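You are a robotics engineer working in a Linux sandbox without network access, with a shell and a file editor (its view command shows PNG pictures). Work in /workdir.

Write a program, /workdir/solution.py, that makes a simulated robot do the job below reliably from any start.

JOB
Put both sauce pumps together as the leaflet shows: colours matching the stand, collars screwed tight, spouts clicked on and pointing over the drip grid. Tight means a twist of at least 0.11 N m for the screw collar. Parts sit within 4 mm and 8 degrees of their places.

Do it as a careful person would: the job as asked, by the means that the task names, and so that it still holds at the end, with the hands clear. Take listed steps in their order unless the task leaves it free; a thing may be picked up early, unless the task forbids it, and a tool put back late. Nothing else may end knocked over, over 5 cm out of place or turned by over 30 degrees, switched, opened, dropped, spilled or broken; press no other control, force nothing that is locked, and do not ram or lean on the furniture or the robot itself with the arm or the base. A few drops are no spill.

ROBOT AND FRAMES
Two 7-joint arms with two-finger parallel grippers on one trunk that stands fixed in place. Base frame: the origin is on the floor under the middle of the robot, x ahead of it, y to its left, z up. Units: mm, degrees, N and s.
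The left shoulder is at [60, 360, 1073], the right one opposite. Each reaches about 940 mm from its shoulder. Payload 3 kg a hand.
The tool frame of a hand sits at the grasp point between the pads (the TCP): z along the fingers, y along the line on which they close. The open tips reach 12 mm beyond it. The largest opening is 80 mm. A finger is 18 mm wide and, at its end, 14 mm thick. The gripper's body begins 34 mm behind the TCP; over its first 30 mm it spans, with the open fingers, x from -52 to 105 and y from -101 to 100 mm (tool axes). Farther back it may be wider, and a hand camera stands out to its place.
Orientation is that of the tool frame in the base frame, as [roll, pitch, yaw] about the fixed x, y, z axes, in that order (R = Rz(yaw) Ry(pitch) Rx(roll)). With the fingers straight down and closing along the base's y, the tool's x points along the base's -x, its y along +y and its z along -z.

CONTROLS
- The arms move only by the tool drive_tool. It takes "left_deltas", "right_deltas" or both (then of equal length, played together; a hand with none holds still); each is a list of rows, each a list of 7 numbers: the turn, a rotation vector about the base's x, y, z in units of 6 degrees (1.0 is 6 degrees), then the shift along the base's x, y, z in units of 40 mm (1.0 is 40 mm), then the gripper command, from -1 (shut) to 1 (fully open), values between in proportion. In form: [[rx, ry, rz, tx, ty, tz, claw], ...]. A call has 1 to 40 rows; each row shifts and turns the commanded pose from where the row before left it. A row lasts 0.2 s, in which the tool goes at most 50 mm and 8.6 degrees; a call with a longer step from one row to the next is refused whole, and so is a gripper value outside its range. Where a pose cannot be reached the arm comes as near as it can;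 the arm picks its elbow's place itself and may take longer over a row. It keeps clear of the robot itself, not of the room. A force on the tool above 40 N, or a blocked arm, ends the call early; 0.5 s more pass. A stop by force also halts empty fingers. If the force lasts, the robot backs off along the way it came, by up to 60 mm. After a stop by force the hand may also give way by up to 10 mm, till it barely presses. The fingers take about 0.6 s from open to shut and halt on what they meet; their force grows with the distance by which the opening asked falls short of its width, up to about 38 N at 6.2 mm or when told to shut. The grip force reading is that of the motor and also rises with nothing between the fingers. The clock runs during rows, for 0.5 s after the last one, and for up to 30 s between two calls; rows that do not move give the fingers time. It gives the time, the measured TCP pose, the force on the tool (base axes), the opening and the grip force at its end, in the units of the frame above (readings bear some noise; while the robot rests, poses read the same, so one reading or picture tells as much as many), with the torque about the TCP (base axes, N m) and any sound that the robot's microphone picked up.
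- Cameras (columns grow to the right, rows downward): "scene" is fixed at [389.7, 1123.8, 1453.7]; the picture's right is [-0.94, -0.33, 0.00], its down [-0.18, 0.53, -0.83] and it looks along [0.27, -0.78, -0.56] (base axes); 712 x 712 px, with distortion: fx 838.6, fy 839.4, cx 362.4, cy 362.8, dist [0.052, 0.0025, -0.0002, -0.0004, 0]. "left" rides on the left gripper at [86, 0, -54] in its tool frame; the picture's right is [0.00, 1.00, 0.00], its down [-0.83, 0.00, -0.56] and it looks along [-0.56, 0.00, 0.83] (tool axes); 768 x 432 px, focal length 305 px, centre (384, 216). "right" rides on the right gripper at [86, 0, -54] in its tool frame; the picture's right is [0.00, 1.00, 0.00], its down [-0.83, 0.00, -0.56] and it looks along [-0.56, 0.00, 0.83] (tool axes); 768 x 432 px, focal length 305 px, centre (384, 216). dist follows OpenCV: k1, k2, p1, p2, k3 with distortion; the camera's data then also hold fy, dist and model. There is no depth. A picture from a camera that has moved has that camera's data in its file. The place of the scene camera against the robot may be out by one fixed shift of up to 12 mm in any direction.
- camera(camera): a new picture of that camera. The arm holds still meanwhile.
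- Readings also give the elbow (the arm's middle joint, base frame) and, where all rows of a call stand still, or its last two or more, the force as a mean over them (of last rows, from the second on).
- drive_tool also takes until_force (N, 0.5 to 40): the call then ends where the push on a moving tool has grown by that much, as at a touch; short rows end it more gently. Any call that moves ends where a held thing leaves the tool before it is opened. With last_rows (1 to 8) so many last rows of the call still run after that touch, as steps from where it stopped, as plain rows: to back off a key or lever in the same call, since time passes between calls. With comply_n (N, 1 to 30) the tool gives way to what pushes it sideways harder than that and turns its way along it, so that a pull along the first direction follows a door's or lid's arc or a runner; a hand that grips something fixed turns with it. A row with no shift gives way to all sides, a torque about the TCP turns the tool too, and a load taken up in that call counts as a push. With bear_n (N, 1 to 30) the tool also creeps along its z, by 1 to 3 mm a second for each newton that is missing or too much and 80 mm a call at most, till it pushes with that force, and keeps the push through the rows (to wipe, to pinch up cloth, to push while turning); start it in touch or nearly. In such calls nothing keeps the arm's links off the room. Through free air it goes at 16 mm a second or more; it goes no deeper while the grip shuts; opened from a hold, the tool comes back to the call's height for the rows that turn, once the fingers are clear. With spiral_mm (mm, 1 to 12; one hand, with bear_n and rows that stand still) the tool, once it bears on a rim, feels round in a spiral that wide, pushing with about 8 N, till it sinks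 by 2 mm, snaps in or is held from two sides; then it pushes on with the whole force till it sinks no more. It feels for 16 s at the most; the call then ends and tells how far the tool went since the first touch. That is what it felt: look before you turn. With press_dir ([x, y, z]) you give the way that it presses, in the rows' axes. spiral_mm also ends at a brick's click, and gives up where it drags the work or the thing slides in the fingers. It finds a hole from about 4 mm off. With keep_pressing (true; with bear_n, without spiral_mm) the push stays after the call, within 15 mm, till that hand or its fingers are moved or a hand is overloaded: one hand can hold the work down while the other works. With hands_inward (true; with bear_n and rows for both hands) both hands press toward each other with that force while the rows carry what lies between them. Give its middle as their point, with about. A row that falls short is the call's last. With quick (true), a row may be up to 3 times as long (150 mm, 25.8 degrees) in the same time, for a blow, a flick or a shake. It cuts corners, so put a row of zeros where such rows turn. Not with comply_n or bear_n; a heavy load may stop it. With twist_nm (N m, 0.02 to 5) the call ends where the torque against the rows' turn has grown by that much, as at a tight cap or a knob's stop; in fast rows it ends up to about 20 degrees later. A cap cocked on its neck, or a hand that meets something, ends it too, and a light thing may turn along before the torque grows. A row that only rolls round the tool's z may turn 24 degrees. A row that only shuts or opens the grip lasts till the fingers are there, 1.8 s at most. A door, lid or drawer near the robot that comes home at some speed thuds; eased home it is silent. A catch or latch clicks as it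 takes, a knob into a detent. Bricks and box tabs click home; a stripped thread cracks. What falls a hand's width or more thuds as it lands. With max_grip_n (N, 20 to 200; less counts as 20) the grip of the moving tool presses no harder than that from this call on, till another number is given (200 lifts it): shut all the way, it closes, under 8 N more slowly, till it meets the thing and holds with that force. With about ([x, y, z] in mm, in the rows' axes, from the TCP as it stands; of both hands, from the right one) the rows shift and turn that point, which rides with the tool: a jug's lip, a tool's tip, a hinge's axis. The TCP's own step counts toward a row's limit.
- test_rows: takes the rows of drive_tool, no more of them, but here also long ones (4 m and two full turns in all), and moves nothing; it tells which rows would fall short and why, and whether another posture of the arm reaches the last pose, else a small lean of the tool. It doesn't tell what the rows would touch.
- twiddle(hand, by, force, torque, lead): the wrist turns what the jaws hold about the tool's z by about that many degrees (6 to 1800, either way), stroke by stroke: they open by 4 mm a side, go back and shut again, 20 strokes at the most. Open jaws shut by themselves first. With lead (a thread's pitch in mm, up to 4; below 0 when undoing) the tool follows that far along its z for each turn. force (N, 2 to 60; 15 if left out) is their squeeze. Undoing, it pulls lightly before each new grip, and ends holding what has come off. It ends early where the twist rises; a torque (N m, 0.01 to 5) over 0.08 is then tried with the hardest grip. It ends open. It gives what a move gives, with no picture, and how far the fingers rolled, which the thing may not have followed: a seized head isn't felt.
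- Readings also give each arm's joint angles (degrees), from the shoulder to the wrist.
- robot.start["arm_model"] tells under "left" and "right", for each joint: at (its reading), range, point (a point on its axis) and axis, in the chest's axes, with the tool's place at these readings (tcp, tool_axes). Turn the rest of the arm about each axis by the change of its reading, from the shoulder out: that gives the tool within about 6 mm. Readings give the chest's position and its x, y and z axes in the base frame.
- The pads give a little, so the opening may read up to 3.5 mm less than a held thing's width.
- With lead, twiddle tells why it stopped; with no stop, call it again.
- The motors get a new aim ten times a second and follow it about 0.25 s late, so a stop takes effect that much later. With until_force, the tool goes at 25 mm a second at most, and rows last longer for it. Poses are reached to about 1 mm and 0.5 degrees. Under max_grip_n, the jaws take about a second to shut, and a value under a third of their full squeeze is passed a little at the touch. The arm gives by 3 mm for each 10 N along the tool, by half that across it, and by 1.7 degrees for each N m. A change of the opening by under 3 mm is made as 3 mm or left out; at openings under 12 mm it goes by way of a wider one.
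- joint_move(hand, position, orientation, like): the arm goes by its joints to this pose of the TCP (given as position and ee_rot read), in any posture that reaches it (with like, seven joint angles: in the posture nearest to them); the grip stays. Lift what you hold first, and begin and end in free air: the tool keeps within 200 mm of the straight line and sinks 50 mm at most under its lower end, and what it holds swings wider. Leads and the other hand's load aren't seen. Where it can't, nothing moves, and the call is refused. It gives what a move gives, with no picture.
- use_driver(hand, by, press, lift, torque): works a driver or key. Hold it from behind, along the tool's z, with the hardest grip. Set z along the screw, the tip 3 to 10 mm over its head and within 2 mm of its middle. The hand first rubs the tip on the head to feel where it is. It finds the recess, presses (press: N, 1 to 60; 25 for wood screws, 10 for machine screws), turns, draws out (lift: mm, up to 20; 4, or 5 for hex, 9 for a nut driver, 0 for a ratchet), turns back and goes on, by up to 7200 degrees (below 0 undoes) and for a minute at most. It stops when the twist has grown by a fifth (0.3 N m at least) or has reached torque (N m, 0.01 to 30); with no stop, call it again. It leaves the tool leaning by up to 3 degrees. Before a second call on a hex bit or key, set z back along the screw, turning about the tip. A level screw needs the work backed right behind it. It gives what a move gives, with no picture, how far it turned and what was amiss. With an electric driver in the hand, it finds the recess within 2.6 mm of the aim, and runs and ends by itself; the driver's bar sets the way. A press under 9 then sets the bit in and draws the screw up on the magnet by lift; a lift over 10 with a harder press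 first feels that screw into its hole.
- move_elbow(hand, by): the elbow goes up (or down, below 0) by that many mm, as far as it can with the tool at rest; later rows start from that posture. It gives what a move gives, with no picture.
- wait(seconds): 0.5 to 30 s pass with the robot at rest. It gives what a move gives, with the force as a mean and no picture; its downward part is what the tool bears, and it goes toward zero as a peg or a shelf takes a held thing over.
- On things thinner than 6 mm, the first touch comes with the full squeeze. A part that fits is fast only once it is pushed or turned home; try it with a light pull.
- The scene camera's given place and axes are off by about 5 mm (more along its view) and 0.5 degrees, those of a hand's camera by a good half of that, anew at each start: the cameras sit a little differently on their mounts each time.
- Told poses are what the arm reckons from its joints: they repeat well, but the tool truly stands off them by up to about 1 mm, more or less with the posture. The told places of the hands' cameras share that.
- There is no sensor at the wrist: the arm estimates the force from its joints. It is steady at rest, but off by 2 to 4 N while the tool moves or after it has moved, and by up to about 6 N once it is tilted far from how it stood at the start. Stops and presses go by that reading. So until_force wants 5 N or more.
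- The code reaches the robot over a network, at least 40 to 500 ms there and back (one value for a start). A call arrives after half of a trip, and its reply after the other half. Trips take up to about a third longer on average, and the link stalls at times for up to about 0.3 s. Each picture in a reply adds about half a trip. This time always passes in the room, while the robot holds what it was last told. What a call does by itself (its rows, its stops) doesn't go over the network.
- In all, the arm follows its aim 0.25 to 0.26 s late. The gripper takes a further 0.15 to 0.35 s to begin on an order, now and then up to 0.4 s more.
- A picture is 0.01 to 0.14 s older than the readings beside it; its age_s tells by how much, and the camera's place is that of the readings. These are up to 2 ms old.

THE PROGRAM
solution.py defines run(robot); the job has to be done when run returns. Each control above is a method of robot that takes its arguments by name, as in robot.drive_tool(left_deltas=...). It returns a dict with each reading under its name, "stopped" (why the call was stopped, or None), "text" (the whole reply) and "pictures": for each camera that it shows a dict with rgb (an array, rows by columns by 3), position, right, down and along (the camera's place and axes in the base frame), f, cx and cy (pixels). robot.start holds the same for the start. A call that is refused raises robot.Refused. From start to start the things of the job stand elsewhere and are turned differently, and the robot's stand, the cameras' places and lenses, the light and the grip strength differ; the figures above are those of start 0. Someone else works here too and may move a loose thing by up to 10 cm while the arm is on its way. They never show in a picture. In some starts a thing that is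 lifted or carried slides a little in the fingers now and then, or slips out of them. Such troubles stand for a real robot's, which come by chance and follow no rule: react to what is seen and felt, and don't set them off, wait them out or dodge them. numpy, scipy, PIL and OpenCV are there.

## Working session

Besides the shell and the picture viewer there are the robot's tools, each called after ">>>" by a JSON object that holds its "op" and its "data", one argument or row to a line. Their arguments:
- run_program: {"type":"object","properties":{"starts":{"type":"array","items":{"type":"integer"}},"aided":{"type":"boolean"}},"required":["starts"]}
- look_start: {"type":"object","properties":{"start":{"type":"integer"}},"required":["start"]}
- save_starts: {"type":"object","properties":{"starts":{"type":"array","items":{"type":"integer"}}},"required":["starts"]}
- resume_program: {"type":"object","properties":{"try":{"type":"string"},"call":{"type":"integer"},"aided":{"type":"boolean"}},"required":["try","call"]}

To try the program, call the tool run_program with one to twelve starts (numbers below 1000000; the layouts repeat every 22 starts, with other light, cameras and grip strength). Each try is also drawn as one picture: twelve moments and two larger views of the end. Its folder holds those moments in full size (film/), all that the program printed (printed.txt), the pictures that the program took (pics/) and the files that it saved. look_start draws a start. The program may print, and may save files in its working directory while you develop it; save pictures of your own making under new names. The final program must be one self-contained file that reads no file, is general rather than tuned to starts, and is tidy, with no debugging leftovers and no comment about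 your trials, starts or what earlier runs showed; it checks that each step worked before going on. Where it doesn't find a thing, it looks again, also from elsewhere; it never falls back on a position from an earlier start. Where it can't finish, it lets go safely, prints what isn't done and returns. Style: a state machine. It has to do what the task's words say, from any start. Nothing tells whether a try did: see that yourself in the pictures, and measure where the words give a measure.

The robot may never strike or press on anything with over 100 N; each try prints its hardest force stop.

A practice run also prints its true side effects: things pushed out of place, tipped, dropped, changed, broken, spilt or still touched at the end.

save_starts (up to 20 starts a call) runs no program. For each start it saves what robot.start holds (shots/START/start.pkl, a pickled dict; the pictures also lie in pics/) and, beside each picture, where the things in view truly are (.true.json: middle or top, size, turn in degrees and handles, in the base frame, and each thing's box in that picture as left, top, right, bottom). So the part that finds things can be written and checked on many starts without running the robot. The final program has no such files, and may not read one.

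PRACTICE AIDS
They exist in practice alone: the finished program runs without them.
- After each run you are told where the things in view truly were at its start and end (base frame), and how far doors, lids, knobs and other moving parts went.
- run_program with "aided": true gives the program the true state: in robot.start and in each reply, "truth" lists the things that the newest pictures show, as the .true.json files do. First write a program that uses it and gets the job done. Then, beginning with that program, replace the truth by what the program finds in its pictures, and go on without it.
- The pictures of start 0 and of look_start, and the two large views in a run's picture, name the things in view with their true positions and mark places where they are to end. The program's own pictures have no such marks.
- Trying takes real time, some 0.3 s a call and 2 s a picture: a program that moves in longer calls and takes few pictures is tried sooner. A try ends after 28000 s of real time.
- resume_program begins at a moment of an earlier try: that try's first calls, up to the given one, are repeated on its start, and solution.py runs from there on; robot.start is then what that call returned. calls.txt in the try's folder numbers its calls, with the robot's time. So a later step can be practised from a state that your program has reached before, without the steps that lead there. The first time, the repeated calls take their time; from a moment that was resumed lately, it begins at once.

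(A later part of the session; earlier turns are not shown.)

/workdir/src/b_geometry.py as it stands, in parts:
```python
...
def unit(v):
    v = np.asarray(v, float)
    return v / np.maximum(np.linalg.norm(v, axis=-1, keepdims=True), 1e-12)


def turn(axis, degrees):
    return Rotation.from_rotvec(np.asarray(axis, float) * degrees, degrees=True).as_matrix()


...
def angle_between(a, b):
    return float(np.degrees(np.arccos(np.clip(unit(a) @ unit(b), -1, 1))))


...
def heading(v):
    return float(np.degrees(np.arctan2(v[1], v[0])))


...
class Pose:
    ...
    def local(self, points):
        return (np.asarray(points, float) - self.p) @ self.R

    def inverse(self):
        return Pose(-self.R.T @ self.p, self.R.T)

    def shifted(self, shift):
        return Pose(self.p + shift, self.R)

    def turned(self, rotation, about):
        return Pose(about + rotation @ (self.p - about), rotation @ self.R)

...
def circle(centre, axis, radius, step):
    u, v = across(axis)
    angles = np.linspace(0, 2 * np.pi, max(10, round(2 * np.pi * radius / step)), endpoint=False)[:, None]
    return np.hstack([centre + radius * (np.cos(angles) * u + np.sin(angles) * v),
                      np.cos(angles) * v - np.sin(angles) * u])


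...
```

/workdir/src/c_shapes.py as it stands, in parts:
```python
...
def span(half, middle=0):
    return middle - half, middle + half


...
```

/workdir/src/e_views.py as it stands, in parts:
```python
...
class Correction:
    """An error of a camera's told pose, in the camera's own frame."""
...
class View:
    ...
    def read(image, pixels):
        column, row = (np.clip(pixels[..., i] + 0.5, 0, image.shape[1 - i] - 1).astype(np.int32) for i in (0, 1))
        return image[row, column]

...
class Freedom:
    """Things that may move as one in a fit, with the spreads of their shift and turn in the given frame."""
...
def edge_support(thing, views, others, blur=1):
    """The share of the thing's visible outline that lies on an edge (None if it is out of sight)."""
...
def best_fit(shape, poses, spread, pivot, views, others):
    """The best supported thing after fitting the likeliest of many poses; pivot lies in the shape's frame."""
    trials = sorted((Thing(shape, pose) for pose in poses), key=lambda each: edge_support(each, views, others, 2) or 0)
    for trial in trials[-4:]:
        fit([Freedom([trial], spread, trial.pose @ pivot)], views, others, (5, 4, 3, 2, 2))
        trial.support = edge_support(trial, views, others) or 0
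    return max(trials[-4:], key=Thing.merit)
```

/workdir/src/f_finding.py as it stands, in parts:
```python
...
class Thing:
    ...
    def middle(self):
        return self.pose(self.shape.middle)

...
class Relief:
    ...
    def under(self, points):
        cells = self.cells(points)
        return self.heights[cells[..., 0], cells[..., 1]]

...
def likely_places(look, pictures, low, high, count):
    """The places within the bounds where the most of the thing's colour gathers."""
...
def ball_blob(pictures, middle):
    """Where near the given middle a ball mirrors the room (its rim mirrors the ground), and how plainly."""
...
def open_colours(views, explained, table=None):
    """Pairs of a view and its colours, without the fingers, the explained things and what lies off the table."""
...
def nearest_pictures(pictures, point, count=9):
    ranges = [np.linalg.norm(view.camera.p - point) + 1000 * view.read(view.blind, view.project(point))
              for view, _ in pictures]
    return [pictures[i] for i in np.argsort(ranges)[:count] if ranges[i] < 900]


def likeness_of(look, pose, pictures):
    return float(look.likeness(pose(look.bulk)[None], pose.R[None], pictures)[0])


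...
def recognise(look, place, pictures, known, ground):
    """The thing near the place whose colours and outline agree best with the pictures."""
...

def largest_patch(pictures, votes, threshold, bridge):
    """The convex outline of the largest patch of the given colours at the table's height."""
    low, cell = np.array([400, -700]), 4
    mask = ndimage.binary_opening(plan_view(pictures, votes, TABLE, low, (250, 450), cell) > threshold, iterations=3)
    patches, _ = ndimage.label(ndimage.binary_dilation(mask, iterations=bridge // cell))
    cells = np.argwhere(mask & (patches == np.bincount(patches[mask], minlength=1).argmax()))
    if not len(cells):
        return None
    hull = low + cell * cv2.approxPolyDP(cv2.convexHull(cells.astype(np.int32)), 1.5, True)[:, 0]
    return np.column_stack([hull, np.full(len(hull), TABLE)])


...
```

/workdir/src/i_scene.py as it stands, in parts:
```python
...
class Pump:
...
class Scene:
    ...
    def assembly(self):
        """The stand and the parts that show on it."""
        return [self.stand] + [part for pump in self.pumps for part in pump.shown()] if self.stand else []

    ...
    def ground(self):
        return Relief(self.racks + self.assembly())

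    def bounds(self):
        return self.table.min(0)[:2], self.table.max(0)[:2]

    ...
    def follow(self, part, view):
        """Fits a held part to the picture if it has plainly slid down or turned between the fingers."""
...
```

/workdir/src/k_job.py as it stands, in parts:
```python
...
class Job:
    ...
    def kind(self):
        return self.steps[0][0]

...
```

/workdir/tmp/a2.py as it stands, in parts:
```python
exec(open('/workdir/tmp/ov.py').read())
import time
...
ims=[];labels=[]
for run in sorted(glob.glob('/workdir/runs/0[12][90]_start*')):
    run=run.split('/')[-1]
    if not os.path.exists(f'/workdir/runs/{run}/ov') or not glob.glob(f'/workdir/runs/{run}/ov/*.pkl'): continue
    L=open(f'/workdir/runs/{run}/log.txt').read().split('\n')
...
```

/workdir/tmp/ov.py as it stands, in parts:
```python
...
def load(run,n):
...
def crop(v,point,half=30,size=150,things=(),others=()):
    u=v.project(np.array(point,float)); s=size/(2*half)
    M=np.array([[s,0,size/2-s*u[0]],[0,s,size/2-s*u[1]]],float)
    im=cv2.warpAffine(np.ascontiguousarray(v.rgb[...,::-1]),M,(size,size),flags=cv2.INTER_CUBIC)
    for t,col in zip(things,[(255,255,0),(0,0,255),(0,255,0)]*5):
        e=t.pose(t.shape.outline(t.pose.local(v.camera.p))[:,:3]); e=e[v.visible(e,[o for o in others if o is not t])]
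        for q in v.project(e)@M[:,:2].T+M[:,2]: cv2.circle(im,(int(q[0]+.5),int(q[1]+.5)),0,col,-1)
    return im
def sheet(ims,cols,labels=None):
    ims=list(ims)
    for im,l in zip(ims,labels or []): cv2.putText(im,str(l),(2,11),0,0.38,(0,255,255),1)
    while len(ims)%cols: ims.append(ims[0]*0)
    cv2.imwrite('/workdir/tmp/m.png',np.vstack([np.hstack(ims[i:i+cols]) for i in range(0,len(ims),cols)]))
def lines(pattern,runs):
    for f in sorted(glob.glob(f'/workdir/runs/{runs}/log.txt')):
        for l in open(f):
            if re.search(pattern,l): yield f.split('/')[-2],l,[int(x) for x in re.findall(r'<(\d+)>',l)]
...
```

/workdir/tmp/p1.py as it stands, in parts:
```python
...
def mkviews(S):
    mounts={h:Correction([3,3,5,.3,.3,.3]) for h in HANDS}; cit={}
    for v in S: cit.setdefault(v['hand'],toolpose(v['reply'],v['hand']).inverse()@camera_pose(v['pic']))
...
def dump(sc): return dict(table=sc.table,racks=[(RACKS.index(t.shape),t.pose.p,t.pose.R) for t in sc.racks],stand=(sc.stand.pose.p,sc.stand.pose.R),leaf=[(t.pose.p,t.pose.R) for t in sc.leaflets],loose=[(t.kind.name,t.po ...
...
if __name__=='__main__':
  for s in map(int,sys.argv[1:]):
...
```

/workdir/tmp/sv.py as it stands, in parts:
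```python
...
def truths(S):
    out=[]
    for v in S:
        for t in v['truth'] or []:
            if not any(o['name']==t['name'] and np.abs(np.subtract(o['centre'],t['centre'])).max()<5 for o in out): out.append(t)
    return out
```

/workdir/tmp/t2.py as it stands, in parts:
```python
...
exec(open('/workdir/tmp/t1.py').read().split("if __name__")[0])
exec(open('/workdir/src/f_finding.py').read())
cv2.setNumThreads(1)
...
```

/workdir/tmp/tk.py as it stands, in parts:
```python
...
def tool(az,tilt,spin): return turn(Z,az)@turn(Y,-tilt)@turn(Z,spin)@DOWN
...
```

```bash
cd /workdir && cat > tmp/a3.py <<'E'
exec(open('/workdir/tmp/ov.py').read())
import time,sys
from multiprocessing import Pool
SPREAD=(1,0.3,2,0.3,3,2)
def one(a):
    run,ids=a; out=[]
    for k,i in enumerate(ids):
        v,things=load(run,i); part=things[-1]; others=things[:-1]
        if part.kind is BALLS or not v.truth: return []
        if k==0: held=v.held; seen=held
        pose=v.tool@seen; closing=v.tool.R[:,1]
        pivot=Pose(pose.local(v.tool.p)*Z,turn(Z,heading(closing@pose.R)-90))
        acc=False; best=None; now=edge_support(Thing(part.shape,pose),[v],others) or 0
        if k==0:
            best=best_fit(part.shape,[pose],(1,0.7,1,0.5,1.5,1),pivot,[v],others); seen=v.tool.inverse()@best.pose; ref=best.support; now=ref
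        elif now<0.8*ref:
            down=-unit(Z-closing[2]*closing); centre=pose(pivot.p)
            poses=[pose.turned(turn(closing,a),centre).shifted(s*down) for s in range(0,15,2) for a in (0,2.5,-2.5,5,-5,8,-8)]
            best=best_fit(part.shape,poses,SPREAD,pivot,[v],others)
            if best.support>max(now+0.15,0.8*ref):
                acc=True; new=v.tool.inverse()@best.pose; held=new@seen.inverse()@held; seen=new
        part.pose=v.tool@held
        c=[t for t in v.truth if part.kind.name in t['name']]
        if not c: continue
        tr=min(c,key=lambda t:np.linalg.norm(t['centre']-part.middle))
        out.append(dict(run=run,id=i,k=k,name=part.kind.name,ref=ref,now=now,best=best.support if best else 0,acc=acc,e=part.middle-tr['centre'],T0=angle_between(part.pose.axis,Z),T=tr['tilt'],old=(v.tool@v.held)(part.shape.middle)-tr['centre']))
    return out
if __name__=='__main__':
    jobs=[]
    for run,l,ids in lines(r' load | closed ','0[12][90]_start*'):
        if ' closed ' in l: jobs.append((run,[]))
        elif os.path.exists(f'/workdir/runs/{run}/ov/{ids[0]:03d}.pkl'): jobs[-1][1].append(ids[0])
    with Pool(2) as p: R=sum(p.map(one,jobs,4),[])
    pickle.dump(R,open('/workdir/tmp/follow.pkl','wb'))
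E
time python tmp/a3.py
cat > tmp/a4.py <<'E'
import pickle,numpy as np
np.set_printoptions(precision=1,suppress=True,linewidth=200)
R=pickle.load(open('/workdir/tmp/follow.pkl','rb'))
print(len(R),sum(r['best']>0 and r['k']>0 for r in R), np.percentile([r['ref'] for r in R if r['k']==0],[0,5,50,100]))
last=None
for r in R:
    slid=np.linalg.norm(r['e'])>3.3 or abs(r['T0']-r['T'])>3.5
    key=(r['run'],r['id']-r['k'])
    if r['acc'] or slid and (key!=last or 0): print(r['run'][4:],r['id'],r['k'],r['name'][-8:],'S' if slid else '-','A' if r['acc'] else '-',f"{r['ref']:.2f} {r['now']:.2f} {r['best']:.2f}",r['old'],r['e'],f"T{r['T0']:.0f} {r['T']}")
    last=key if slid else None
E
python tmp/a4.py | sed 's/  */ /g'
```

```text
750 62 [0.2 0.5 0.7 0.9]
start0 212 7 il spout - A 0.79 0.48 0.63 [-0.2 0.1 -0.8] [ 0.7 -0. 1.2] T2 0
start14 134 1 il spout - A 0.77 0.52 0.82 [-0.8 -0.2 -0.3] [-0.4 -0.5 -1.1] T2 1
start14 140 7 il spout - A 0.77 0.39 0.74 [-0.1 -0.6 -0.6] [ 0. -0.1 1.3] T2 0
start14 150 1 il spout - A 0.79 0.55 0.83 [ 0. -0.2 -0. ] [ 0.3 -0.6 -1. ] T1 1
start14 154 5 il spout - A 0.79 0.56 0.78 [-0.2 0. 0.2] [-0.4 0.2 0.7] T1 1
start14 159 2 il spout - A 0.78 0.61 0.86 [-0.3 -0.3 -0. ] [-0. -0.4 -1.4] T2 0
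start14 164 7 il spout - A 0.78 0.52 0.81 [ 0.4 -0. -0.2] [ 0.5 -0.1 -0.5] T0 0
start1 131 0 il spout S - 0.39 0.39 0.39 [1.1 3.5 0. ] [1.1 3.5 0. ] T23 23
start10 53 4 oil jar - A 0.61 0.29 0.71 [0.6 0.7 1.2] [-0.4 1.2 -1.8] T1 1
start10 59 10 oil jar - A 0.61 0.26 0.72 [0.2 0.6 4.6] [-0. 1.2 -1.3] T3 2
start10 76 4 oil jar - A 0.72 0.45 0.74 [1.1 0.6 1.9] [ 0.8 0.6 -0.2] T0 0
start10 79 7 oil jar - A 0.72 0.47 0.73 [1.4 0.9 1.4] [ 0.8 0.8 -0.4] T1 1
start18 55 1 barrel - A 0.79 0.30 0.79 [-0.3 0.5 0.1] [-0.4 0.4 0.6] T5 4
start18 107 1 plunger - A 0.80 0.47 0.83 [-0.5 -0.1 2. ] [-1.8 0.6 1.7] T94 93
start2 141 1 il spout S A 0.75 0.20 0.72 [ 1.3 3.4 12.4] [ 0.7 2.3 -2.6] T2 0
start2 148 8 il spout S - 0.75 0.70 0.00 [ 1. 3.7 12.1] [ 0.4 2.6 -2.9] T2 0
start2 151 11 il spout S - 0.75 0.67 0.00 [ 0.8 3.9 12.2] [ 0.2 2.8 -2.7] T2 0
start3 90 1 spring S A 0.53 0.38 0.73 [ 0.2 1.4 12.3] [-0.3 -0.4 -0.5] T10 1
start3 106 2 plunger S A 0.29 0.23 0.43 [-0.1 1.2 1. ] [-1. -1.9 -7.2] T9 0
start4 51 2 barrel S A 0.65 0.49 0.79 [0.4 1.3 1.5] [1.7 1.1 1.5] T4 0
start4 127 3 il spout - A 0.52 0.40 0.63 [3.1 0.4 1.2] [ 2.3 -0.1 1.2] T1 2
start5 41 1 barrel - A 0.77 0.35 0.72 [0.3 0.2 3.1] [-0.2 0.5 1.8] T74 74
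start7 95 3 spring - A 0.68 0.51 0.66 [-0.4 0. -0.6] [-0.3 0.1 -0.5] T2 0
start8 44 1 barrel - A 0.67 0.22 0.68 [ 0.4 -1. 13. ] [ 0. -1.4 -0.2] T0 0
start8 49 6 barrel - A 0.67 0.48 0.71 [-1.9 -1.2 12.4] [-0.1 -1.6 -0.6] T3 3
start8 55 12 barrel - A 0.67 0.46 0.70 [-0.7 -0.7 6.9] [-0.4 -1.5 -0.3] T3 3
start8 56 13 barrel - A 0.67 0.52 0.72 [-5. 2.2 2.7] [ 0.9 -0.4 0.9] T71 71
start8 76 1 barrel - A 0.65 0.28 0.68 [-1.2 -0.1 0.4] [-1.8 0.1 0.9] T73 73
start8 182 4 collar - A 0.73 0.38 0.76 [-0.5 -1. -0.4] [ 0.2 -1.2 0.2] T4 4
start8 218 1 ce spout - A 0.68 0.37 0.78 [1.9 0.9 2.4] [ 0.8 0.2 -0.3] T4 3
start9 62 1 barrel - A 0.80 0.28 0.76 [-1.2 0.5 0.3] [-1.3 0.1 0.9] T3 3
start9 118 4 collar S - 0.74 0.21 0.36 [ 2. -0.1 -2.8] [ 2. -0.1 -2.8] T0 32
start9 135 4 collar - A 0.79 0.32 0.68 [ 0.6 0.1 -1. ] [ 0.5 -0.3 -0.1] T2 2
start9 138 7 collar - A 0.79 0.26 0.64 [ 0.4 0. -0.4] [ 0.2 -0.1 -0.8] T17 18
start9 141 10 collar - A 0.79 0.54 0.70 [-1.1 0.1 -0.1] [-0.2 -0.1 0.5] T5 4
real	0m20.808s
user	0m33.032s
sys	0m4.566s
```

```bash
cd /workdir && python - <<'E'
p='tmp/a3.py'; s=open(p).read()
a=s.index("        if k==0:\n            best=best_fit"); b=s.index("        part.pose=v.tool@held")
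s=s[:a]+'''        if k==0:
            best=best_fit(part.shape,[pose],(1,0.7,1,0.5,1.5,1),pivot,[v],others); seen=v.tool.inverse()@best.pose; ref=best.support; now=ref; rv=v
        elif now<0.8*ref:
            down=-unit(Z-closing[2]*closing); centre=pose(pivot.p)
            for angles,drops,spread in (((0,),range(0,15),(0.5,0.3,1,0.3,0.5,2)),(range(-40,41,2),(0,),(0.7,0.3,0.7,0.3,2,2)),(range(-8,9,2),range(0,15,2),SPREAD)):
                poses=[pose.turned(turn(closing,a),centre).shifted(s*down) for s in drops for a in angles]
                best=best_fit(part.shape,poses,spread,pivot,[v],others)
                new=v.tool.inverse()@best.pose
                before=edge_support(Thing(part.shape,rv.tool@new),[rv],[]) or 0
                if best.support>max(now+0.15,before+0.15,0.85*ref,0.5):
                    acc=True; held=new@seen.inverse()@held; seen=new; rv=v; ref=best.support; break
'''+s[b:]
open(p,'w').write(s)
E
time python tmp/a3.py; python tmp/a4.py | sed 's/  */ /g'
```

```text
750 55 [0.2 0.5 0.7 0.9]
start0 212 7 il spout - A 0.75 0.48 0.75 [-0.2 0.1 -0.8] [-0.1 0.8 -0.8] T0 0
start14 134 1 il spout - A 0.78 0.52 0.78 [-0.8 -0.2 -0.3] [-0.4 -0.5 -0.4] T1 1
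start14 140 7 il spout - A 0.68 0.42 0.68 [-0.1 -0.6 -0.6] [-0. -0.3 0.1] T0 0
start14 150 1 il spout - A 0.81 0.55 0.81 [ 0. -0.2 -0. ] [ 0.4 -0.6 -0.2] T0 1
start14 154 5 il spout - A 0.78 0.59 0.78 [-0.2 0. 0.2] [-0.3 0.2 0.7] T1 1
start14 158 1 il spout - A 0.85 0.59 0.85 [-0.1 -0.5 -0.1] [ 0.3 -0.5 -1.2] T2 0
start14 164 7 il spout - A 0.79 0.54 0.79 [ 0.4 -0. -0.2] [ 0.6 -0.1 -1.6] T1 0
start1 131 0 il spout S - 0.39 0.39 0.39 [1.1 3.5 0. ] [1.1 3.5 0. ] T23 23
start10 53 4 oil jar - A 0.71 0.29 0.71 [0.6 0.7 1.2] [-0.4 1.1 -2. ] T1 1
start10 59 10 oil jar - A 0.66 0.25 0.66 [0.2 0.6 4.6] [ 0. 0.9 -1.8] T2 2
start10 76 4 oil jar - A 0.74 0.45 0.74 [1.1 0.6 1.9] [ 0.8 0.9 -0.1] T0 0
start18 55 1 barrel - A 0.79 0.30 0.79 [-0.3 0.5 0.1] [-0.4 0.4 0.6] T5 4
start18 107 1 plunger - A 0.81 0.47 0.81 [-0.5 -0.1 2. ] [-1.2 0.3 1.6] T94 93
start2 46 1 barrel - A 0.71 0.28 0.71 [0.5 1.2 0.4] [0. 1.1 0.4] T0 0
start2 141 1 il spout - A 0.68 0.20 0.68 [ 1.3 3.4 12.4] [ 0.9 2.1 -1.9] T0 0
start2 143 3 il spout S - 0.68 0.64 0.00 [ 1.2 3.8 12.2] [ 0.8 2.6 -2.1] T0 0
start2 148 8 il spout S - 0.68 0.64 0.00 [ 1. 3.7 12.1] [ 0.6 2.4 -2.3] T0 0
start2 151 11 il spout S - 0.68 0.63 0.00 [ 0.8 3.9 12.2] [ 0.4 2.6 -2.1] T1 0
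start2 154 14 il spout - A 0.71 0.52 0.71 [ 3.3 1.6 11.7] [ 2. 0.5 -2.1] T1 0
start3 90 1 spring - A 0.72 0.38 0.72 [ 0.2 1.4 12.3] [-0.2 1.5 0.1] T0 1
start4 51 2 barrel - A 0.73 0.49 0.73 [0.4 1.3 1.5] [-0.1 0.7 0.4] T0 0
start4 127 3 il spout S - 0.52 0.40 0.70 [3.1 0.4 1.2] [3.1 0.4 1.2] T0 2
start5 41 1 barrel - A 0.72 0.35 0.72 [0.3 0.2 3.1] [-0.1 0.5 1.9] T74 74
start7 93 1 spring S A 0.88 0.51 0.88 [-0.5 0.2 -0.5] [-6.5 -4.8 1.3] T29 0
start8 44 1 barrel - A 0.67 0.22 0.67 [ 0.4 -1. 13. ] [ 0. -1.4 -0. ] T0 0
start8 49 6 barrel - A 0.65 0.48 0.65 [-1.9 -1.2 12.4] [-1.4 -1.6 -0.2] T1 3
start8 53 10 barrel S - 0.65 0.54 0.00 [-2.8 -1. 11.8] [-2.4 -1.5 -0.8] T0 4
start8 55 12 barrel - A 0.63 0.47 0.63 [-0.7 -0.7 6.9] [-1.9 -1.5 0.2] T0 3
start8 56 13 barrel S - 0.63 0.53 0.00 [-5. 2.2 2.7] [ 1.1 -0.8 2.2] T75 71
start8 76 1 barrel - A 0.68 0.28 0.68 [-1.2 -0.1 0.4] [-1.8 0.1 0.9] T73 73
start8 182 4 collar - A 0.76 0.38 0.76 [-0.5 -1. -0.4] [ 0.1 -1.2 0.1] T4 4
start8 218 1 ce spout - A 0.60 0.37 0.60 [1.9 0.9 2.4] [1.6 0.8 0.2] T0 3
start9 62 1 barrel - A 0.72 0.28 0.72 [-1.2 0.5 0.3] [-1.7 0.1 0.8] T3 3
start9 118 4 collar S A 0.73 0.21 0.73 [ 2. -0.1 -2.8] [-1.9 -0.3 -1.2] T28 32
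start9 135 4 collar - A 0.68 0.32 0.68 [ 0.6 0.1 -1. ] [ 0.4 -0.4 -0.3] T2 2
start9 138 7 collar - A 0.65 0.26 0.65 [ 0.4 0. -0.4] [ 0.4 0.3 -1. ] T21 18
start9 141 10 collar S - 0.65 0.56 0.00 [-1.1 0.1 -0.1] [-1.1 -0.1 -0.7] T8 4
real	0m22.756s
user	0m37.026s
sys	0m4.272s
```

```bash
cd /workdir && cat tmp/p1.py tmp/sv.py; sed -n 1,60p tmp/p2.py; ls tmp/*.pkl | head -40
```

```text
# cache scenes from the surveys
import os; os.environ['OMP_NUM_THREADS']='1'; os.environ['OPENBLAS_NUM_THREADS']='1'
import sys,time,pickle; sys.path.insert(0,'/workdir/tmp')
from sv import *
def log(*a): pass
for f in ('a_head','b_geometry','c_shapes','d_kinematics','e_views','f_finding','g_kinds','h_planning','i_scene'): exec(open(f'/workdir/src/{f}.py').read())
cv2.setNumThreads(1); np.set_printoptions(precision=1,suppress=True,linewidth=170)
def toolpose(r,h): return Pose(r[h+'_position'],Rotation.from_euler('xyz',r[h+'_ee_rot'],degrees=True).as_matrix())
def mkviews(S):
    mounts={h:Correction([3,3,5,.3,.3,.3]) for h in HANDS}; cit={}
    for v in S: cit.setdefault(v['hand'],toolpose(v['reply'],v['hand']).inverse()@camera_pose(v['pic']))
    return [View(v['pic'],mounts[v['hand']],cit[v['hand']],v['reply'][v['hand']+'_finger_gap']) for v in S]
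def dump(sc): return dict(table=sc.table,racks=[(RACKS.index(t.shape),t.pose.p,t.pose.R) for t in sc.racks],stand=(sc.stand.pose.p,sc.stand.pose.R),leaf=[(t.pose.p,t.pose.R) for t in sc.leaflets],loose=[(t.kind.name,t.pose.p,t.pose.R) for t in sc.loose])
KN={k.name:k for k in SEARCH_ORDER}
def undump(d):
    sc=Scene(); sc.table=d['table']; sc.racks=[Thing(RACKS[i],Pose(p,R)) for i,p,R in d['racks']]; sc.stand=Thing(STAND,Pose(*d['stand']))
    sc.leaflets=[Thing(LEAFLET,Pose(*x)) for x in d['leaf']]; sc.loose=[Part(KN[n],Pose(p,R)) for n,p,R in d['loose']]
    sc.pumps=[Pump("sesame oil", sc.stand, -POCKET_X), Pump("soy sauce", sc.stand, POCKET_X)]; return sc
if __name__=='__main__':
  for s in map(int,sys.argv[1:]):
    t0=time.time(); S=load(s); T=truths(S); V=mkviews(S); sc=Scene(); sc.furnish(V)
    for k in SEARCH_ORDER: sc.find(k,V)
    bad=[]
    for p in sc.loose:
        tr=min((x for x in T if p.kind.name in x['name']),key=lambda x:np.linalg.norm(x['centre']-p.middle)); d=p.middle-tr['centre']
        tl=angle_between(p.pose.axis,Z); dt=min(abs(tl-tr['tilt']),abs(180-tl-tr['tilt']) if p.kind is SPRINGS else 999)*(p.kind is not BALLS)
        if np.linalg.norm(d)>2 or dt>3: bad.append((p.kind.name,d,round(tl),tr['tilt']))
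    print(s,len(sc.loose),[k.name for k in SEARCH_ORDER if sc.missing(k)],bad,round(time.time()-t0),flush=True)
    pickle.dump(dump(sc),open(f'/workdir/tmp/scene{s%22}.pkl','wb'))
import pickle,glob,numpy as np
def load(s): return pickle.load(open(glob.glob(f'/workdir/runs/01[678]_start{s}/survey.pkl')[0],'rb'))
def truths(S):
    out=[]
    for v in S:
        for t in v['truth'] or []:
            if not any(o['name']==t['name'] and np.abs(np.subtract(o['centre'],t['centre'])).max()<5 for o in out): out.append(t)
    return out
# dry run of the planner on the cached scenes
exec(open('/workdir/tmp/p1.py').read().split("if __name__")[0])
def lean(R): return round(angle_between(-R[:,2],Z))
def nm(k): return k.name.split()[-1][:3]
def diag(sc,part):
    kind=part.kind; su=Surroundings(sc.things(part)); H=Holds(kind,kind.grips,part.pose,su)
    w=np.repeat([g.width for g in kind.grips],H.variants)
    o=(np.abs(H.rotations[:,2,1])<.52)&(H.rotations[:,2,2]<.05); lf=.6-su.room(finger_points(w+7),H.places,H.rotations,2); rm=2-su.room(PALM,H.places,H.rotations,6)
    out=f"\n  {kind.name} {part.middle} axis {part.pose.axis.round(2).tolist()} free {np.isfinite(H.costs).sum(1)}"; rows=[]
    for h in HANDS:
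        q,st=postures(h,H.places,H.rotations); q2,st2=postures(h,H.places+hover_rise(kind,part.pose)*Z,H.rotations); ar=su.arm_room(h,q)
        for i in np.flatnonzero(o&np.isfinite(st)):
            g=kind.grips[i//H.variants]; jump=np.abs(q[i]-q2[i]).max()
            rows.append((max(lf[i]-g.slack,0)+max(rm[i]-g.slack,0)/2+max(8-ar[i],0)/4+3*(jump>45),f"\n    {h[0]} at{g.pose.p.round().tolist()} t{angle_between(-g.pose.axis,Z):.0f} lean{angle_between(-H.rotations[i][:,2],Z):.0f} cam{H.rotations[i][2,0]:.1f} lift{lf[i]:.1f} palm{rm[i]:.0f} slack{g.slack} arm{ar[i]:.0f} st{st[i]:.1f},{st2[i]:.1f} jump{jump:.0f}"))
    return out+''.join(r[1] for r in sorted(rows)[:2])
for s in map(int,sys.argv[1:]):
    sc=undump(pickle.load(open(f'/workdir/tmp/scene{s}.pkl','rb'))); out=[]; t0=time.time(); n=0; notes=''
    def do(tr,goal=None):
        global n; n+=1
        su=Surroundings(sc.things(tr.part)); H=[Holds(tr.part.kind,[tr.grip],tr.stopover,su)] if tr.stopover else seatings(tr.part.kind,[tr.grip],goal,su); tool,op=min(H,key=lambda h:h.best[HANDS.index(tr.hand),0]).choice(tr.hand)
        if tr.stopover: tr.part.pose=tr.stopover
        return f"{tr.hand[0].upper()}{lean(tr.tool.R)}{'t' if tr.opening-tr.grip.width<8 else ''}>{lean(tool.R)}{'t' if op-tr.grip.width<8 else ''}"+(f"({tr.cost:.0f})" if tr.cost>8 else '')
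    for part in list(sc.loose):
        if part.kind not in JARS and sc.hemmed_in(part):
            tr=sc.plan_aside(part)
            if np.isfinite(tr.cost): out.append('*'+nm(part.kind)+':'+do(tr))
            else: out.append('*'+nm(part.kind)+':FAIL'); notes+=diag(sc,part)
    for step in LEAFLET_STEPS:
        for kind,pump in zip(step,sc.pumps):
            c=[p for p in sc.loose if p.kind is kind]
            if not c: continue
            msg=nm(kind)+':'; k=0
            for leg in range(5):
                tr=min((sc.plan(p,pump) for p in c),key=lambda t:t.cost); k+=1
                if not np.isfinite(tr.cost):
                    b=[sc.plan_aside(o) for o in sc.blockers(tr.part)]; b=[t for t in b if np.isfinite(t.cost)]
                    if not b: msg+='FAIL'; notes+=diag(sc,tr.part); k=9; break
                    tr=min(b,key=lambda t:t.cost); msg+='['+nm(tr.part.kind)+']'
                msg+=do(tr,pump.seat(kind.release))
                if tr.stopover is None: break
                msg+=','
            part=tr.part; sc.loose.remove(part); part.pose=pump.seat(112 if kind is COLLARS else kind.release); pump.parts[kind]=part
            if k>1 or tr.cost>3: out.append(msg)
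    print(s,' '.join(out),n,f'{time.time()-t0:.0f}s',notes,flush=True)
tmp/col.pkl
tmp/dims.pkl
tmp/follow.pkl
tmp/scene0.pkl
tmp/scene1.pkl
tmp/scene10.pkl
tmp/scene11.pkl
tmp/scene12.pkl
tmp/scene13.pkl
tmp/scene14.pkl
tmp/scene15.pkl
tmp/scene16.pkl
tmp/scene17.pkl
tmp/scene18.pkl
tmp/scene19.pkl
tmp/scene2.pkl
tmp/scene20.pkl
tmp/scene21.pkl
tmp/scene3.pkl
tmp/scene4.pkl
tmp/scene5.pkl
tmp/scene6.pkl
tmp/scene7.pkl
tmp/scene8.pkl
tmp/scene9.pkl
```

```bash
cd /workdir && sed -i 's/sc.pumps=\[Pump("sesame oil", sc.stand, -POCKET_X), Pump("soy sauce", sc.stand, POCKET_X)\]/sc.pumps=[Pump(sc.stand,x) for x in span(POCKET_X)]/' tmp/p1.py && cat > tmp/b1.py <<'E'
exec(open('/workdir/tmp/p1.py').read().split("if __name__")[0])
from multiprocessing import Pool
def one(s):
    S=load(s); T=[t for t in truths(S) if 'ball' in t['name']]; V=mkviews(S)
    sc=undump(pickle.load(open(f'/workdir/tmp/scene{s%22}.pkl','rb'))); sc.loose=[p for p in sc.loose if p.kind is not BALLS]
    f=f'/workdir/tmp/cal{s}.pkl'
    cor=list({v.mount:None for v in V})+[v.drift for v in V]
    if os.path.exists(f):
        for c,x in zip(cor,pickle.load(open(f,'rb'))): c.pose=Pose(*x)
    else:
        found=sc.racks+[sc.stand]
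        for _ in range(2): fit([Freedom([t],LEVEL) for t in found],V,found,(8,5,3,2),cor)
        pickle.dump([(c.pose.p,c.pose.R) for c in cor],open(f,'wb'))
    pictures=open_colours(V,sc.leaflets+sc.assembly()+sc.loose,sc.table); ground=sc.ground(); out=[]
    for place in likely_places(BALLS.look,pictures,*sc.bounds(),6):
        old=recognise(BALLS.look,place,pictures,sc.things(),ground)
        near=nearest_pictures(pictures,np.append(place,MAT)); views=[v for v,_ in near]
        m,c=max((ball_blob(near,np.append(place,l+7)) for l in (TABLE,MAT)),key=lambda x:x[1])
        t=Thing(BALL,Pose(m-7*Z)); l0=likeness_of(BALLS.look,t.pose,near); s0=edge_support(t,views,sc.things()) or 0
        d=min(np.linalg.norm(x['centre']-m) for x in T); do=min(np.linalg.norm(x['centre']-old.middle) for x in T)
        out.append((s,d,do,c,l0,s0,old.likeness,old.support,m,m[2]-7-ground.under(m),old.middle[2]-7-ground.under(old.middle)))
    return out,[x['centre'][2] for x in T]
if __name__=='__main__':
    with Pool(2) as p: R=p.map(one,range(100,122))
    print(sorted(set(sum([r[1] for r in R],[]))))
    R=sum([r[0] for r in R],[])
    Tt=[r for r in R if min(r[1],r[2])<9]; F=[r for r in R if min(r[1],r[2])>=9]
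    A=np.array([r[1:8] for r in Tt]); print(len(Tt)); np.set_printoptions(precision=2); print('d do contrast like sup oldlike oldsup'); print(np.percentile(A,[0,10,50,90,100],axis=0))
    for r in sorted(Tt,key=lambda r:r[3])[:5]+sorted(Tt,key=lambda r:-r[1])[:4]: print('T',r[0],np.array(r[1:8]),r[8].round(),round(r[9]),round(r[10]))
    for r in sorted(F,key=lambda r:-r[3])[:10]+sorted(F,key=lambda r:-r[6]/2-r[7])[:5]: print('F',r[0],np.array(r[3:8]),r[8].round(),round(r[9]),round(r[10]))
E
time python tmp/b1.py
```

```text
[747.0, 755.0]
44
d do contrast like sup oldlike oldsup
[[0.   0.41 0.49 0.5  0.46 0.56 0.5 ]
 [0.5  0.66 0.53 0.56 0.57 0.65 0.64]
 [1.12 1.25 0.71 0.67 0.68 0.76 0.72]
 [1.8  1.93 0.8  0.75 0.75 0.85 0.79]
 [3.5  4.62 0.81 0.8  0.8  0.91 0.82]]
T 111 [1.58 1.97 0.49 0.52 0.64 0.68 0.75] [666. 672. 755.] 0 0
T 108 [2.06 1.86 0.5  0.52 0.7  0.73 0.7 ] [672. 675. 755.] 0 0
T 121 [1.   0.98 0.5  0.66 0.8  0.76 0.8 ] [754. 337. 747.] 0 0
T 118 [1.8  2.02 0.51 0.5  0.75 0.74 0.81] [587. 482. 747.] 0 2
T 118 [1.8  1.65 0.52 0.65 0.68 0.76 0.75] [ 680. -292.  755.] 0 0
T 120 [3.5  4.62 0.55 0.56 0.46 0.76 0.5 ] [705.  42. 747.] 0 3
T 103 [2.5  2.17 0.8  0.62 0.54 0.72 0.63] [778. 570. 755.] 0 1
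T 108 [2.06 1.86 0.5  0.52 0.7  0.73 0.7 ] [672. 675. 755.] 0 0
T 104 [2.   1.54 0.75 0.68 0.68 0.82 0.75] [651. 569. 755.] 0 0
F 101 [0.51 0.34 0.2  0.37 0.3 ] [644. 632. 747.] -8 -2
F 104 [0.5  0.36 0.29 0.41 0.55] [790.  52. 747.] 0 1
F 115 [0.46 0.26 0.32 0.23 0.59] [637. 606. 747.] -8 3
F 107 [0.45 0.26 0.34 0.48 0.5 ] [672. 662. 747.] -8 -7
F 112 [0.45 0.17 0.2  0.04 0.37] [938. 622. 747.] -8 -1
F 116 [ 0.45  0.08  0.21 -0.09  0.33] [ 914. -274.  747.] -8 -3
F 113 [ 0.43  0.08  0.22 -0.47  0.47] [944. 613. 747.] -8 -8
F 106 [0.41 0.32 0.37 0.46 0.41] [809.   1. 747.] 0 2
F 101 [ 0.39 -0.12  0.34 -0.08  0.44] [896. 359. 747.] 0 4
F 118 [0.39 0.4  0.3  0.72 0.49] [1018.  -72.  747.] 0 5
F 118 [0.39 0.4  0.3  0.72 0.49] [1018.  -72.  747.] 0 5
F 104 [0.5  0.36 0.29 0.41 0.55] [790.  52. 747.] 0 1
F 107 [0.45 0.26 0.34 0.48 0.5 ] [672. 662. 747.] -8 -7
F 115 [0.46 0.26 0.32 0.23 0.59] [637. 606. 747.] -8 3
F 112 [0.3  0.17 0.36 0.29 0.53] [862.  62. 747.] 0 2
real	0m49.596s
user	1m27.437s
sys	0m1.696s
```

```bash
cd /workdir && python - <<'E'
p='src/f_finding.py'; s=open(p).read()
old=s[s.index("def largest_patch("):]
new='''def recognise_ball(look, place, pictures, known, ground):
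    """The ball near the place, on whichever of the levels around it agrees best with the pictures."""
    pictures = nearest_pictures(pictures, np.append(place, MAT))
    balls = []
    for level in np.unique(np.rint(ground.under(np.append(place, 0) + circle(0 * Z, Z, 6, 4)[:, :3]))):
        middle, _ = ball_blob(pictures, np.append(place, level) + BALL.middle)
        balls.append(Thing(BALL, Pose(middle - BALL.middle)))
        balls[-1].support = edge_support(balls[-1], [view for view, _ in pictures], known) or 0
        balls[-1].likeness = likeness_of(look, balls[-1].pose, pictures)
    return max(balls, key=Thing.merit)


'''+old
s=s.replace(old,new); open(p,'w').write(s)
E
cat runs/020_start10/pics/423_left.json | head -c 700; ls runs/020_start10/pics | sed -n 260,300p | tr '\n' ' '; grep -h "STATE search" -A6 runs/020_start10/log.txt | grep -v travel | head -8
```

```text
1182_left.png 1184_left.json 1184_left.png 1186_left.json 1186_left.png 1188_left.json 1188_left.png 118_left.json 118_left.png 1190_left.json 1190_left.png 1192_left.json 1192_left.png 1194_left.json 1194_left.png 1196_left.json 1196_left.png 1198_left.json 1198_left.png 1200_left.json 1200_left.png 1202_left.json 1202_left.png 1205_right.json 1205_right.png 1207_right.json 1207_right.png 1209_right.json 1209_right.png 1212_right.json 1212_right.png 1214_right.json 1214_right.png 1216_right.json 1216_right.png 1218_right.json 1218_right.png 121_left.json 121_left.png 1220_right.json 1220_right.png 71 #44 STATE search sesame oil jar
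113 #52 hint plunger [780.3 509.3 780.2] 0.57 0.17
--
300 #165 STATE search sesame oil jar
321 #175 found sesame oil jar@[ 718.2 -145.2  793. ] T0.0 err[ 1.2 -1.2 -0. ] T0 0.70 0.36
--
730 #420 STATE search ball
751 #430 hint ball [1284.8 -328.8  752. ] 0 0.80cat: runs/020_start10/pics/423_left.json: No such file or directory
```

```bash
cd /workdir && ls runs/020_start10/pics | grep -E '^(42[0-9]|43[0-1]|04[5-9]|05[0-2])' | tr '\n' ' '; cat runs/020_start10/pics/424_left.json | head -c 600; echo; cat runs/020_start10/calls.txt | sed -n 420,432p | tr '\n' ';'
```

```text
046_left.json 046_left.png 049_left.json 049_left.png 051_left.json 051_left.png 424_left.json 424_left.png 426_left.json 426_left.png {"position": [572.2, -24.5, 896.4], "right": [0.5043, 0.8635, -0.0048], "down": [0.2561, -0.1442, 0.9558], "along": [0.8247, -0.4833, -0.2939], "f": 305.0, "cx": 384.0, "cy": 216.0, "age_s": 0.14}
420 730.4 s drive_tool;421 732.0 s drive_tool;422 733.3 s joint_move;423 735.1 s drive_tool;424 735.4 s camera;425 738.6 s joint_move;426 738.9 s camera;427 743.7 s joint_move;428 744.0 s camera;429 750.6 s joint_move;430 750.9 s camera;431 755.0 s joint_move;432 758.6 s joint_move;
```

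```bash
cd /workdir && ls runs/020_start10/pics/*.png | wc -l; grep -c camera runs/020_start10/calls.txt; ls runs/020_start10/pics | grep png | sort -n | tr '\n' ' ' | cut -c1-2500; awk '$4=="camera"{printf "%s ",$1}' runs/020_start10/calls.txt | cut -c1-700
```

```text
500
497
000_left.png 000_right.png 000_scene.png 003_right.png 006_right.png 008_right.png 011_right.png 014_right.png 016_right.png 019_right.png 022_right.png 024_right.png 027_right.png 031_left.png 034_left.png 036_left.png 038_left.png 041_left.png 044_left.png 046_left.png 049_left.png 051_left.png 054_left.png 056_left.png 059_left.png 061_left.png 064_left.png 066_left.png 070_right.png 073_right.png 075_right.png 077_right.png 080_right.png 082_right.png 084_right.png 087_right.png 089_right.png 091_right.png 095_left.png 098_left.png 100_left.png 102_left.png 104_left.png 107_left.png 109_left.png 111_left.png 114_left.png 116_left.png 118_left.png 121_left.png 123_left.png 128_left.png 133_left.png 135_left.png 138_left.png 146_left.png 148_left.png 150_left.png 158_left.png 160_left.png 162_left.png 170_left.png 172_left.png 174_left.png 182_left.png 184_left.png 193_left.png 195_left.png 200_right.png 202_right.png 204_right.png 206_right.png 211_left.png 213_left.png 219_left.png 223_left.png 225_left.png 227_left.png 235_left.png 237_left.png 239_left.png 247_left.png 249_left.png 251_left.png 259_left.png 261_left.png 263_left.png 270_left.png 273_left.png 281_left.png 283_left.png 289_left.png 293_left.png 295_left.png 297_left.png 308_left.png 310_left.png 313_right.png 315_right.png 321_right.png 325_right.png 327_right.png 337_left.png 339_left.png 344_left.png 348_left.png 350_left.png 353_left.png 363_left.png 365_left.png 367_left.png 369_left.png 375_left.png 379_left.png 381_left.png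 383_left.png 393_left.png 395_left.png 397_left.png 401_right.png 403_right.png 408_right.png 413_right.png 415_right.png 424_left.png 426_left.png 432_left.png 438_left.png 440_left.png 442_left.png 451_left.png 453_left.png 456_left.png 458_left.png 460_left.png 471_left.png 473_left.png 475_left.png 478_left.png 482_right.png 484_right.png 486_right.png 488_right.png 490_right.png 492_right.png 494_right.png 496_right.png 498_right.png 500_right.png 504_left.png 506_left.png 508_left.png 510_left.png 512_left.png 514_left.png 516_left.png 518_left.png 520_left.png 522_left.png 524_left.png 526_left.png 529_left.png 534_left.png 538_left.png 540_left.png 542_left.png 550_left.png 553_right.png 556_right.png 558_right.png 560_right.png 562_right.png 564_right.png 566_right.png 568_right.png 570_right.png 572_right.png 574_right.png 577_left.png 579_left.png 581_left.png 584_left.png 586_left.png 588_left.png 590_left.png 592_left.png 594_left.png 596_left.png
3 5 7 9 11 13 15 17 19 21 24 26 28 30 32 34 36 38 40 42 44 46 48 50 52 55 57 59 61 63 65 67 69 71 73 76 78 80 82 84 86 88 90 92 94 96 98 100 105 109 111 113 120 122 124 131 133 135 142 144 146 153 155 163 165 169 171 173 175 179 181 186 190 192 194 201 203 205 212 214 216 223 225 227 234 236 244 246 251 255 257 259 269 271 274 276 281 285 287 296 298 303 307 309 311 321 323 325 327 332 336 338 340 349 351 353 357 359 364 368 370 379 381 386 392 394 396 405 407 409 411 413 424 426 428 430 434 436 438 440 442 444 446 448 450 452 455 457 459 461 463 465 467 469 471 473 475 477 479 484 488 490 492 500 503 505 507 509 511 513 515 517 519 521 523 526 528 530 532 534 536 538 540 542 544 546 549 551
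```

```bash
cd /workdir && cat >> tmp/ov.py <<'E'
import json
def raw(run,call,gap=80):
    """the view taken by that call"""
    calls=[int(l.split()[0]) for l in open(f'/workdir/runs/{run}/calls.txt') if l.split()[-1]=='camera']
    files=sorted(glob.glob(f'/workdir/runs/{run}/pics/*.png'),key=lambda f:int(os.path.basename(f).split('_')[0]))[3:]
    f=files[calls.index(call)]; hand=f.split('_')[-1][:-4]; pic=json.load(open(f[:-3]+'json')); pic['rgb']=cv2.imread(f)[...,::-1]
    for o in sorted(glob.glob(f'/workdir/runs/{run}/ov/*.pkl')):
        if hand in files[int(os.path.basename(o)[:3])-1]: break
    d=pickle.load(open(o,'rb')); m=Correction([3,3,5,.3,.3,.3]); m.pose=Pose(*d['mount'])
    v=View(pic,m,Pose(*d['tool']).inverse()@Pose(*d['told']),gap); v.rgb=pic['rgb']; return v
def cams(run,a,b): return [c for c in (int(l.split()[0]) for l in open(f'/workdir/runs/{run}/calls.txt') if l.split()[-1]=='camera') if a<c<=b]
def scene_of(run,n):
    v,things=load(run,n); sc=Scene(); sc.table=v.table
    sc.racks=[t for t in things if t.shape in RACKS]; sc.leaflets=[t for t in things if t.shape is LEAFLET]; sc.stand=[t for t in things if t.shape is STAND][0]
    sc.pumps=[Pump(sc.stand,x) for x in span(POCKET_X)]
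    for t in things[:-1] if v.held else things:
        if isinstance(t,Part):
            q=sc.stand.pose.local(t.pose.p); on=[p for p in sc.pumps if np.hypot(q[0]-p.x,q[1]-POCKET_Y)<9]
            if on: on[0].parts[t.kind]=t
            else: sc.loose.append(t)
    return sc
E
cat > tmp/b2.py <<'E'
exec(open('/workdir/tmp/ov.py').read())
run='020_start10'; ims=[]; lab=[]
for ov,a,b in ((132,420,430),(251,689,700),(299,799,810),(376,969,980),(376,1024,1032)):
    sc=scene_of(run,ov); sc.loose=[p for p in sc.loose if p.kind is not BALLS]
    V=[raw(run,c) for c in cams(run,a,b)]; pictures=open_colours(V,sc.leaflets+sc.assembly()+sc.loose,sc.table); ground=sc.ground()
    print(a,len(V))
    for place in likely_places(BALLS.look,pictures,*sc.bounds(),4):
        t=recognise_ball(BALLS.look,place,pictures,sc.things(),ground); print('  ',place,t.middle,round(t.support,2),round(t.likeness,2))
    p=(705,44,747) if a==420 else (737,304,747)
    for v in V: ims.append(crop(v,p,40,160)); lab.append(a)
V=[raw(run,c) for c in cams(run,44,52)]
for v in V: ims.append(crop(v,(780,509,770),60,160)); lab.append('plunger')
sheet(ims,8,lab)
E
python tmp/b2.py
```

```text
420 4
   [1278. -326.] [1270. -334.  747.] 0 0.67
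   [1278. -300.] [1286. -292.  747.] 0 0.67
   [1278. -302.] [1286. -294.  747.] 0 0.67
   [1278. -304.] [1286. -296.  747.] 0 0.67
689 4
   [958. -90.] [966. -91. 747.] 0 0.76
   [ 834. -254.] [ 826.  -251.5  747. ] 0 0.03
   [ 856. -254.] [ 855. -251.  747.] 0 0.09
   [738. 304.] [737.  304.5 747. ] 0.43 0.61
799 4
   [960. -94.] [966.  -98.5 747. ] 0 0.75
   [952. -76.] [958.5 -80.  755. ] 0 0.69
   [ 852. -254.] [ 851.  -250.5  747. ] 0 0.23
   [ 844. -234.] [ 842.5 -231.   755. ] 0 0.18
969 4
   [958. -98.] [ 950. -106.  747.] 0 0.55
   [ 826. -236.] [ 818.  -232.5  755. ] 0 0.03
   [ 834. -256.] [ 826.  -252.5  747. ] 0 0.03
   [738. 304.] [737.5 304.  747. ] 0.38 0.55
1024 4
   [1022.  -22.] [1020.   -17.5  747. ] 0 0.87
   [ 784. -384.] [ 791.  -391.5  747. ] 0 0.58
   [ 780. -358.] [ 786. -352.  747.] 0 0.03
   [ 774. -256.] [ 766. -256.  747.] 0 0.38
```

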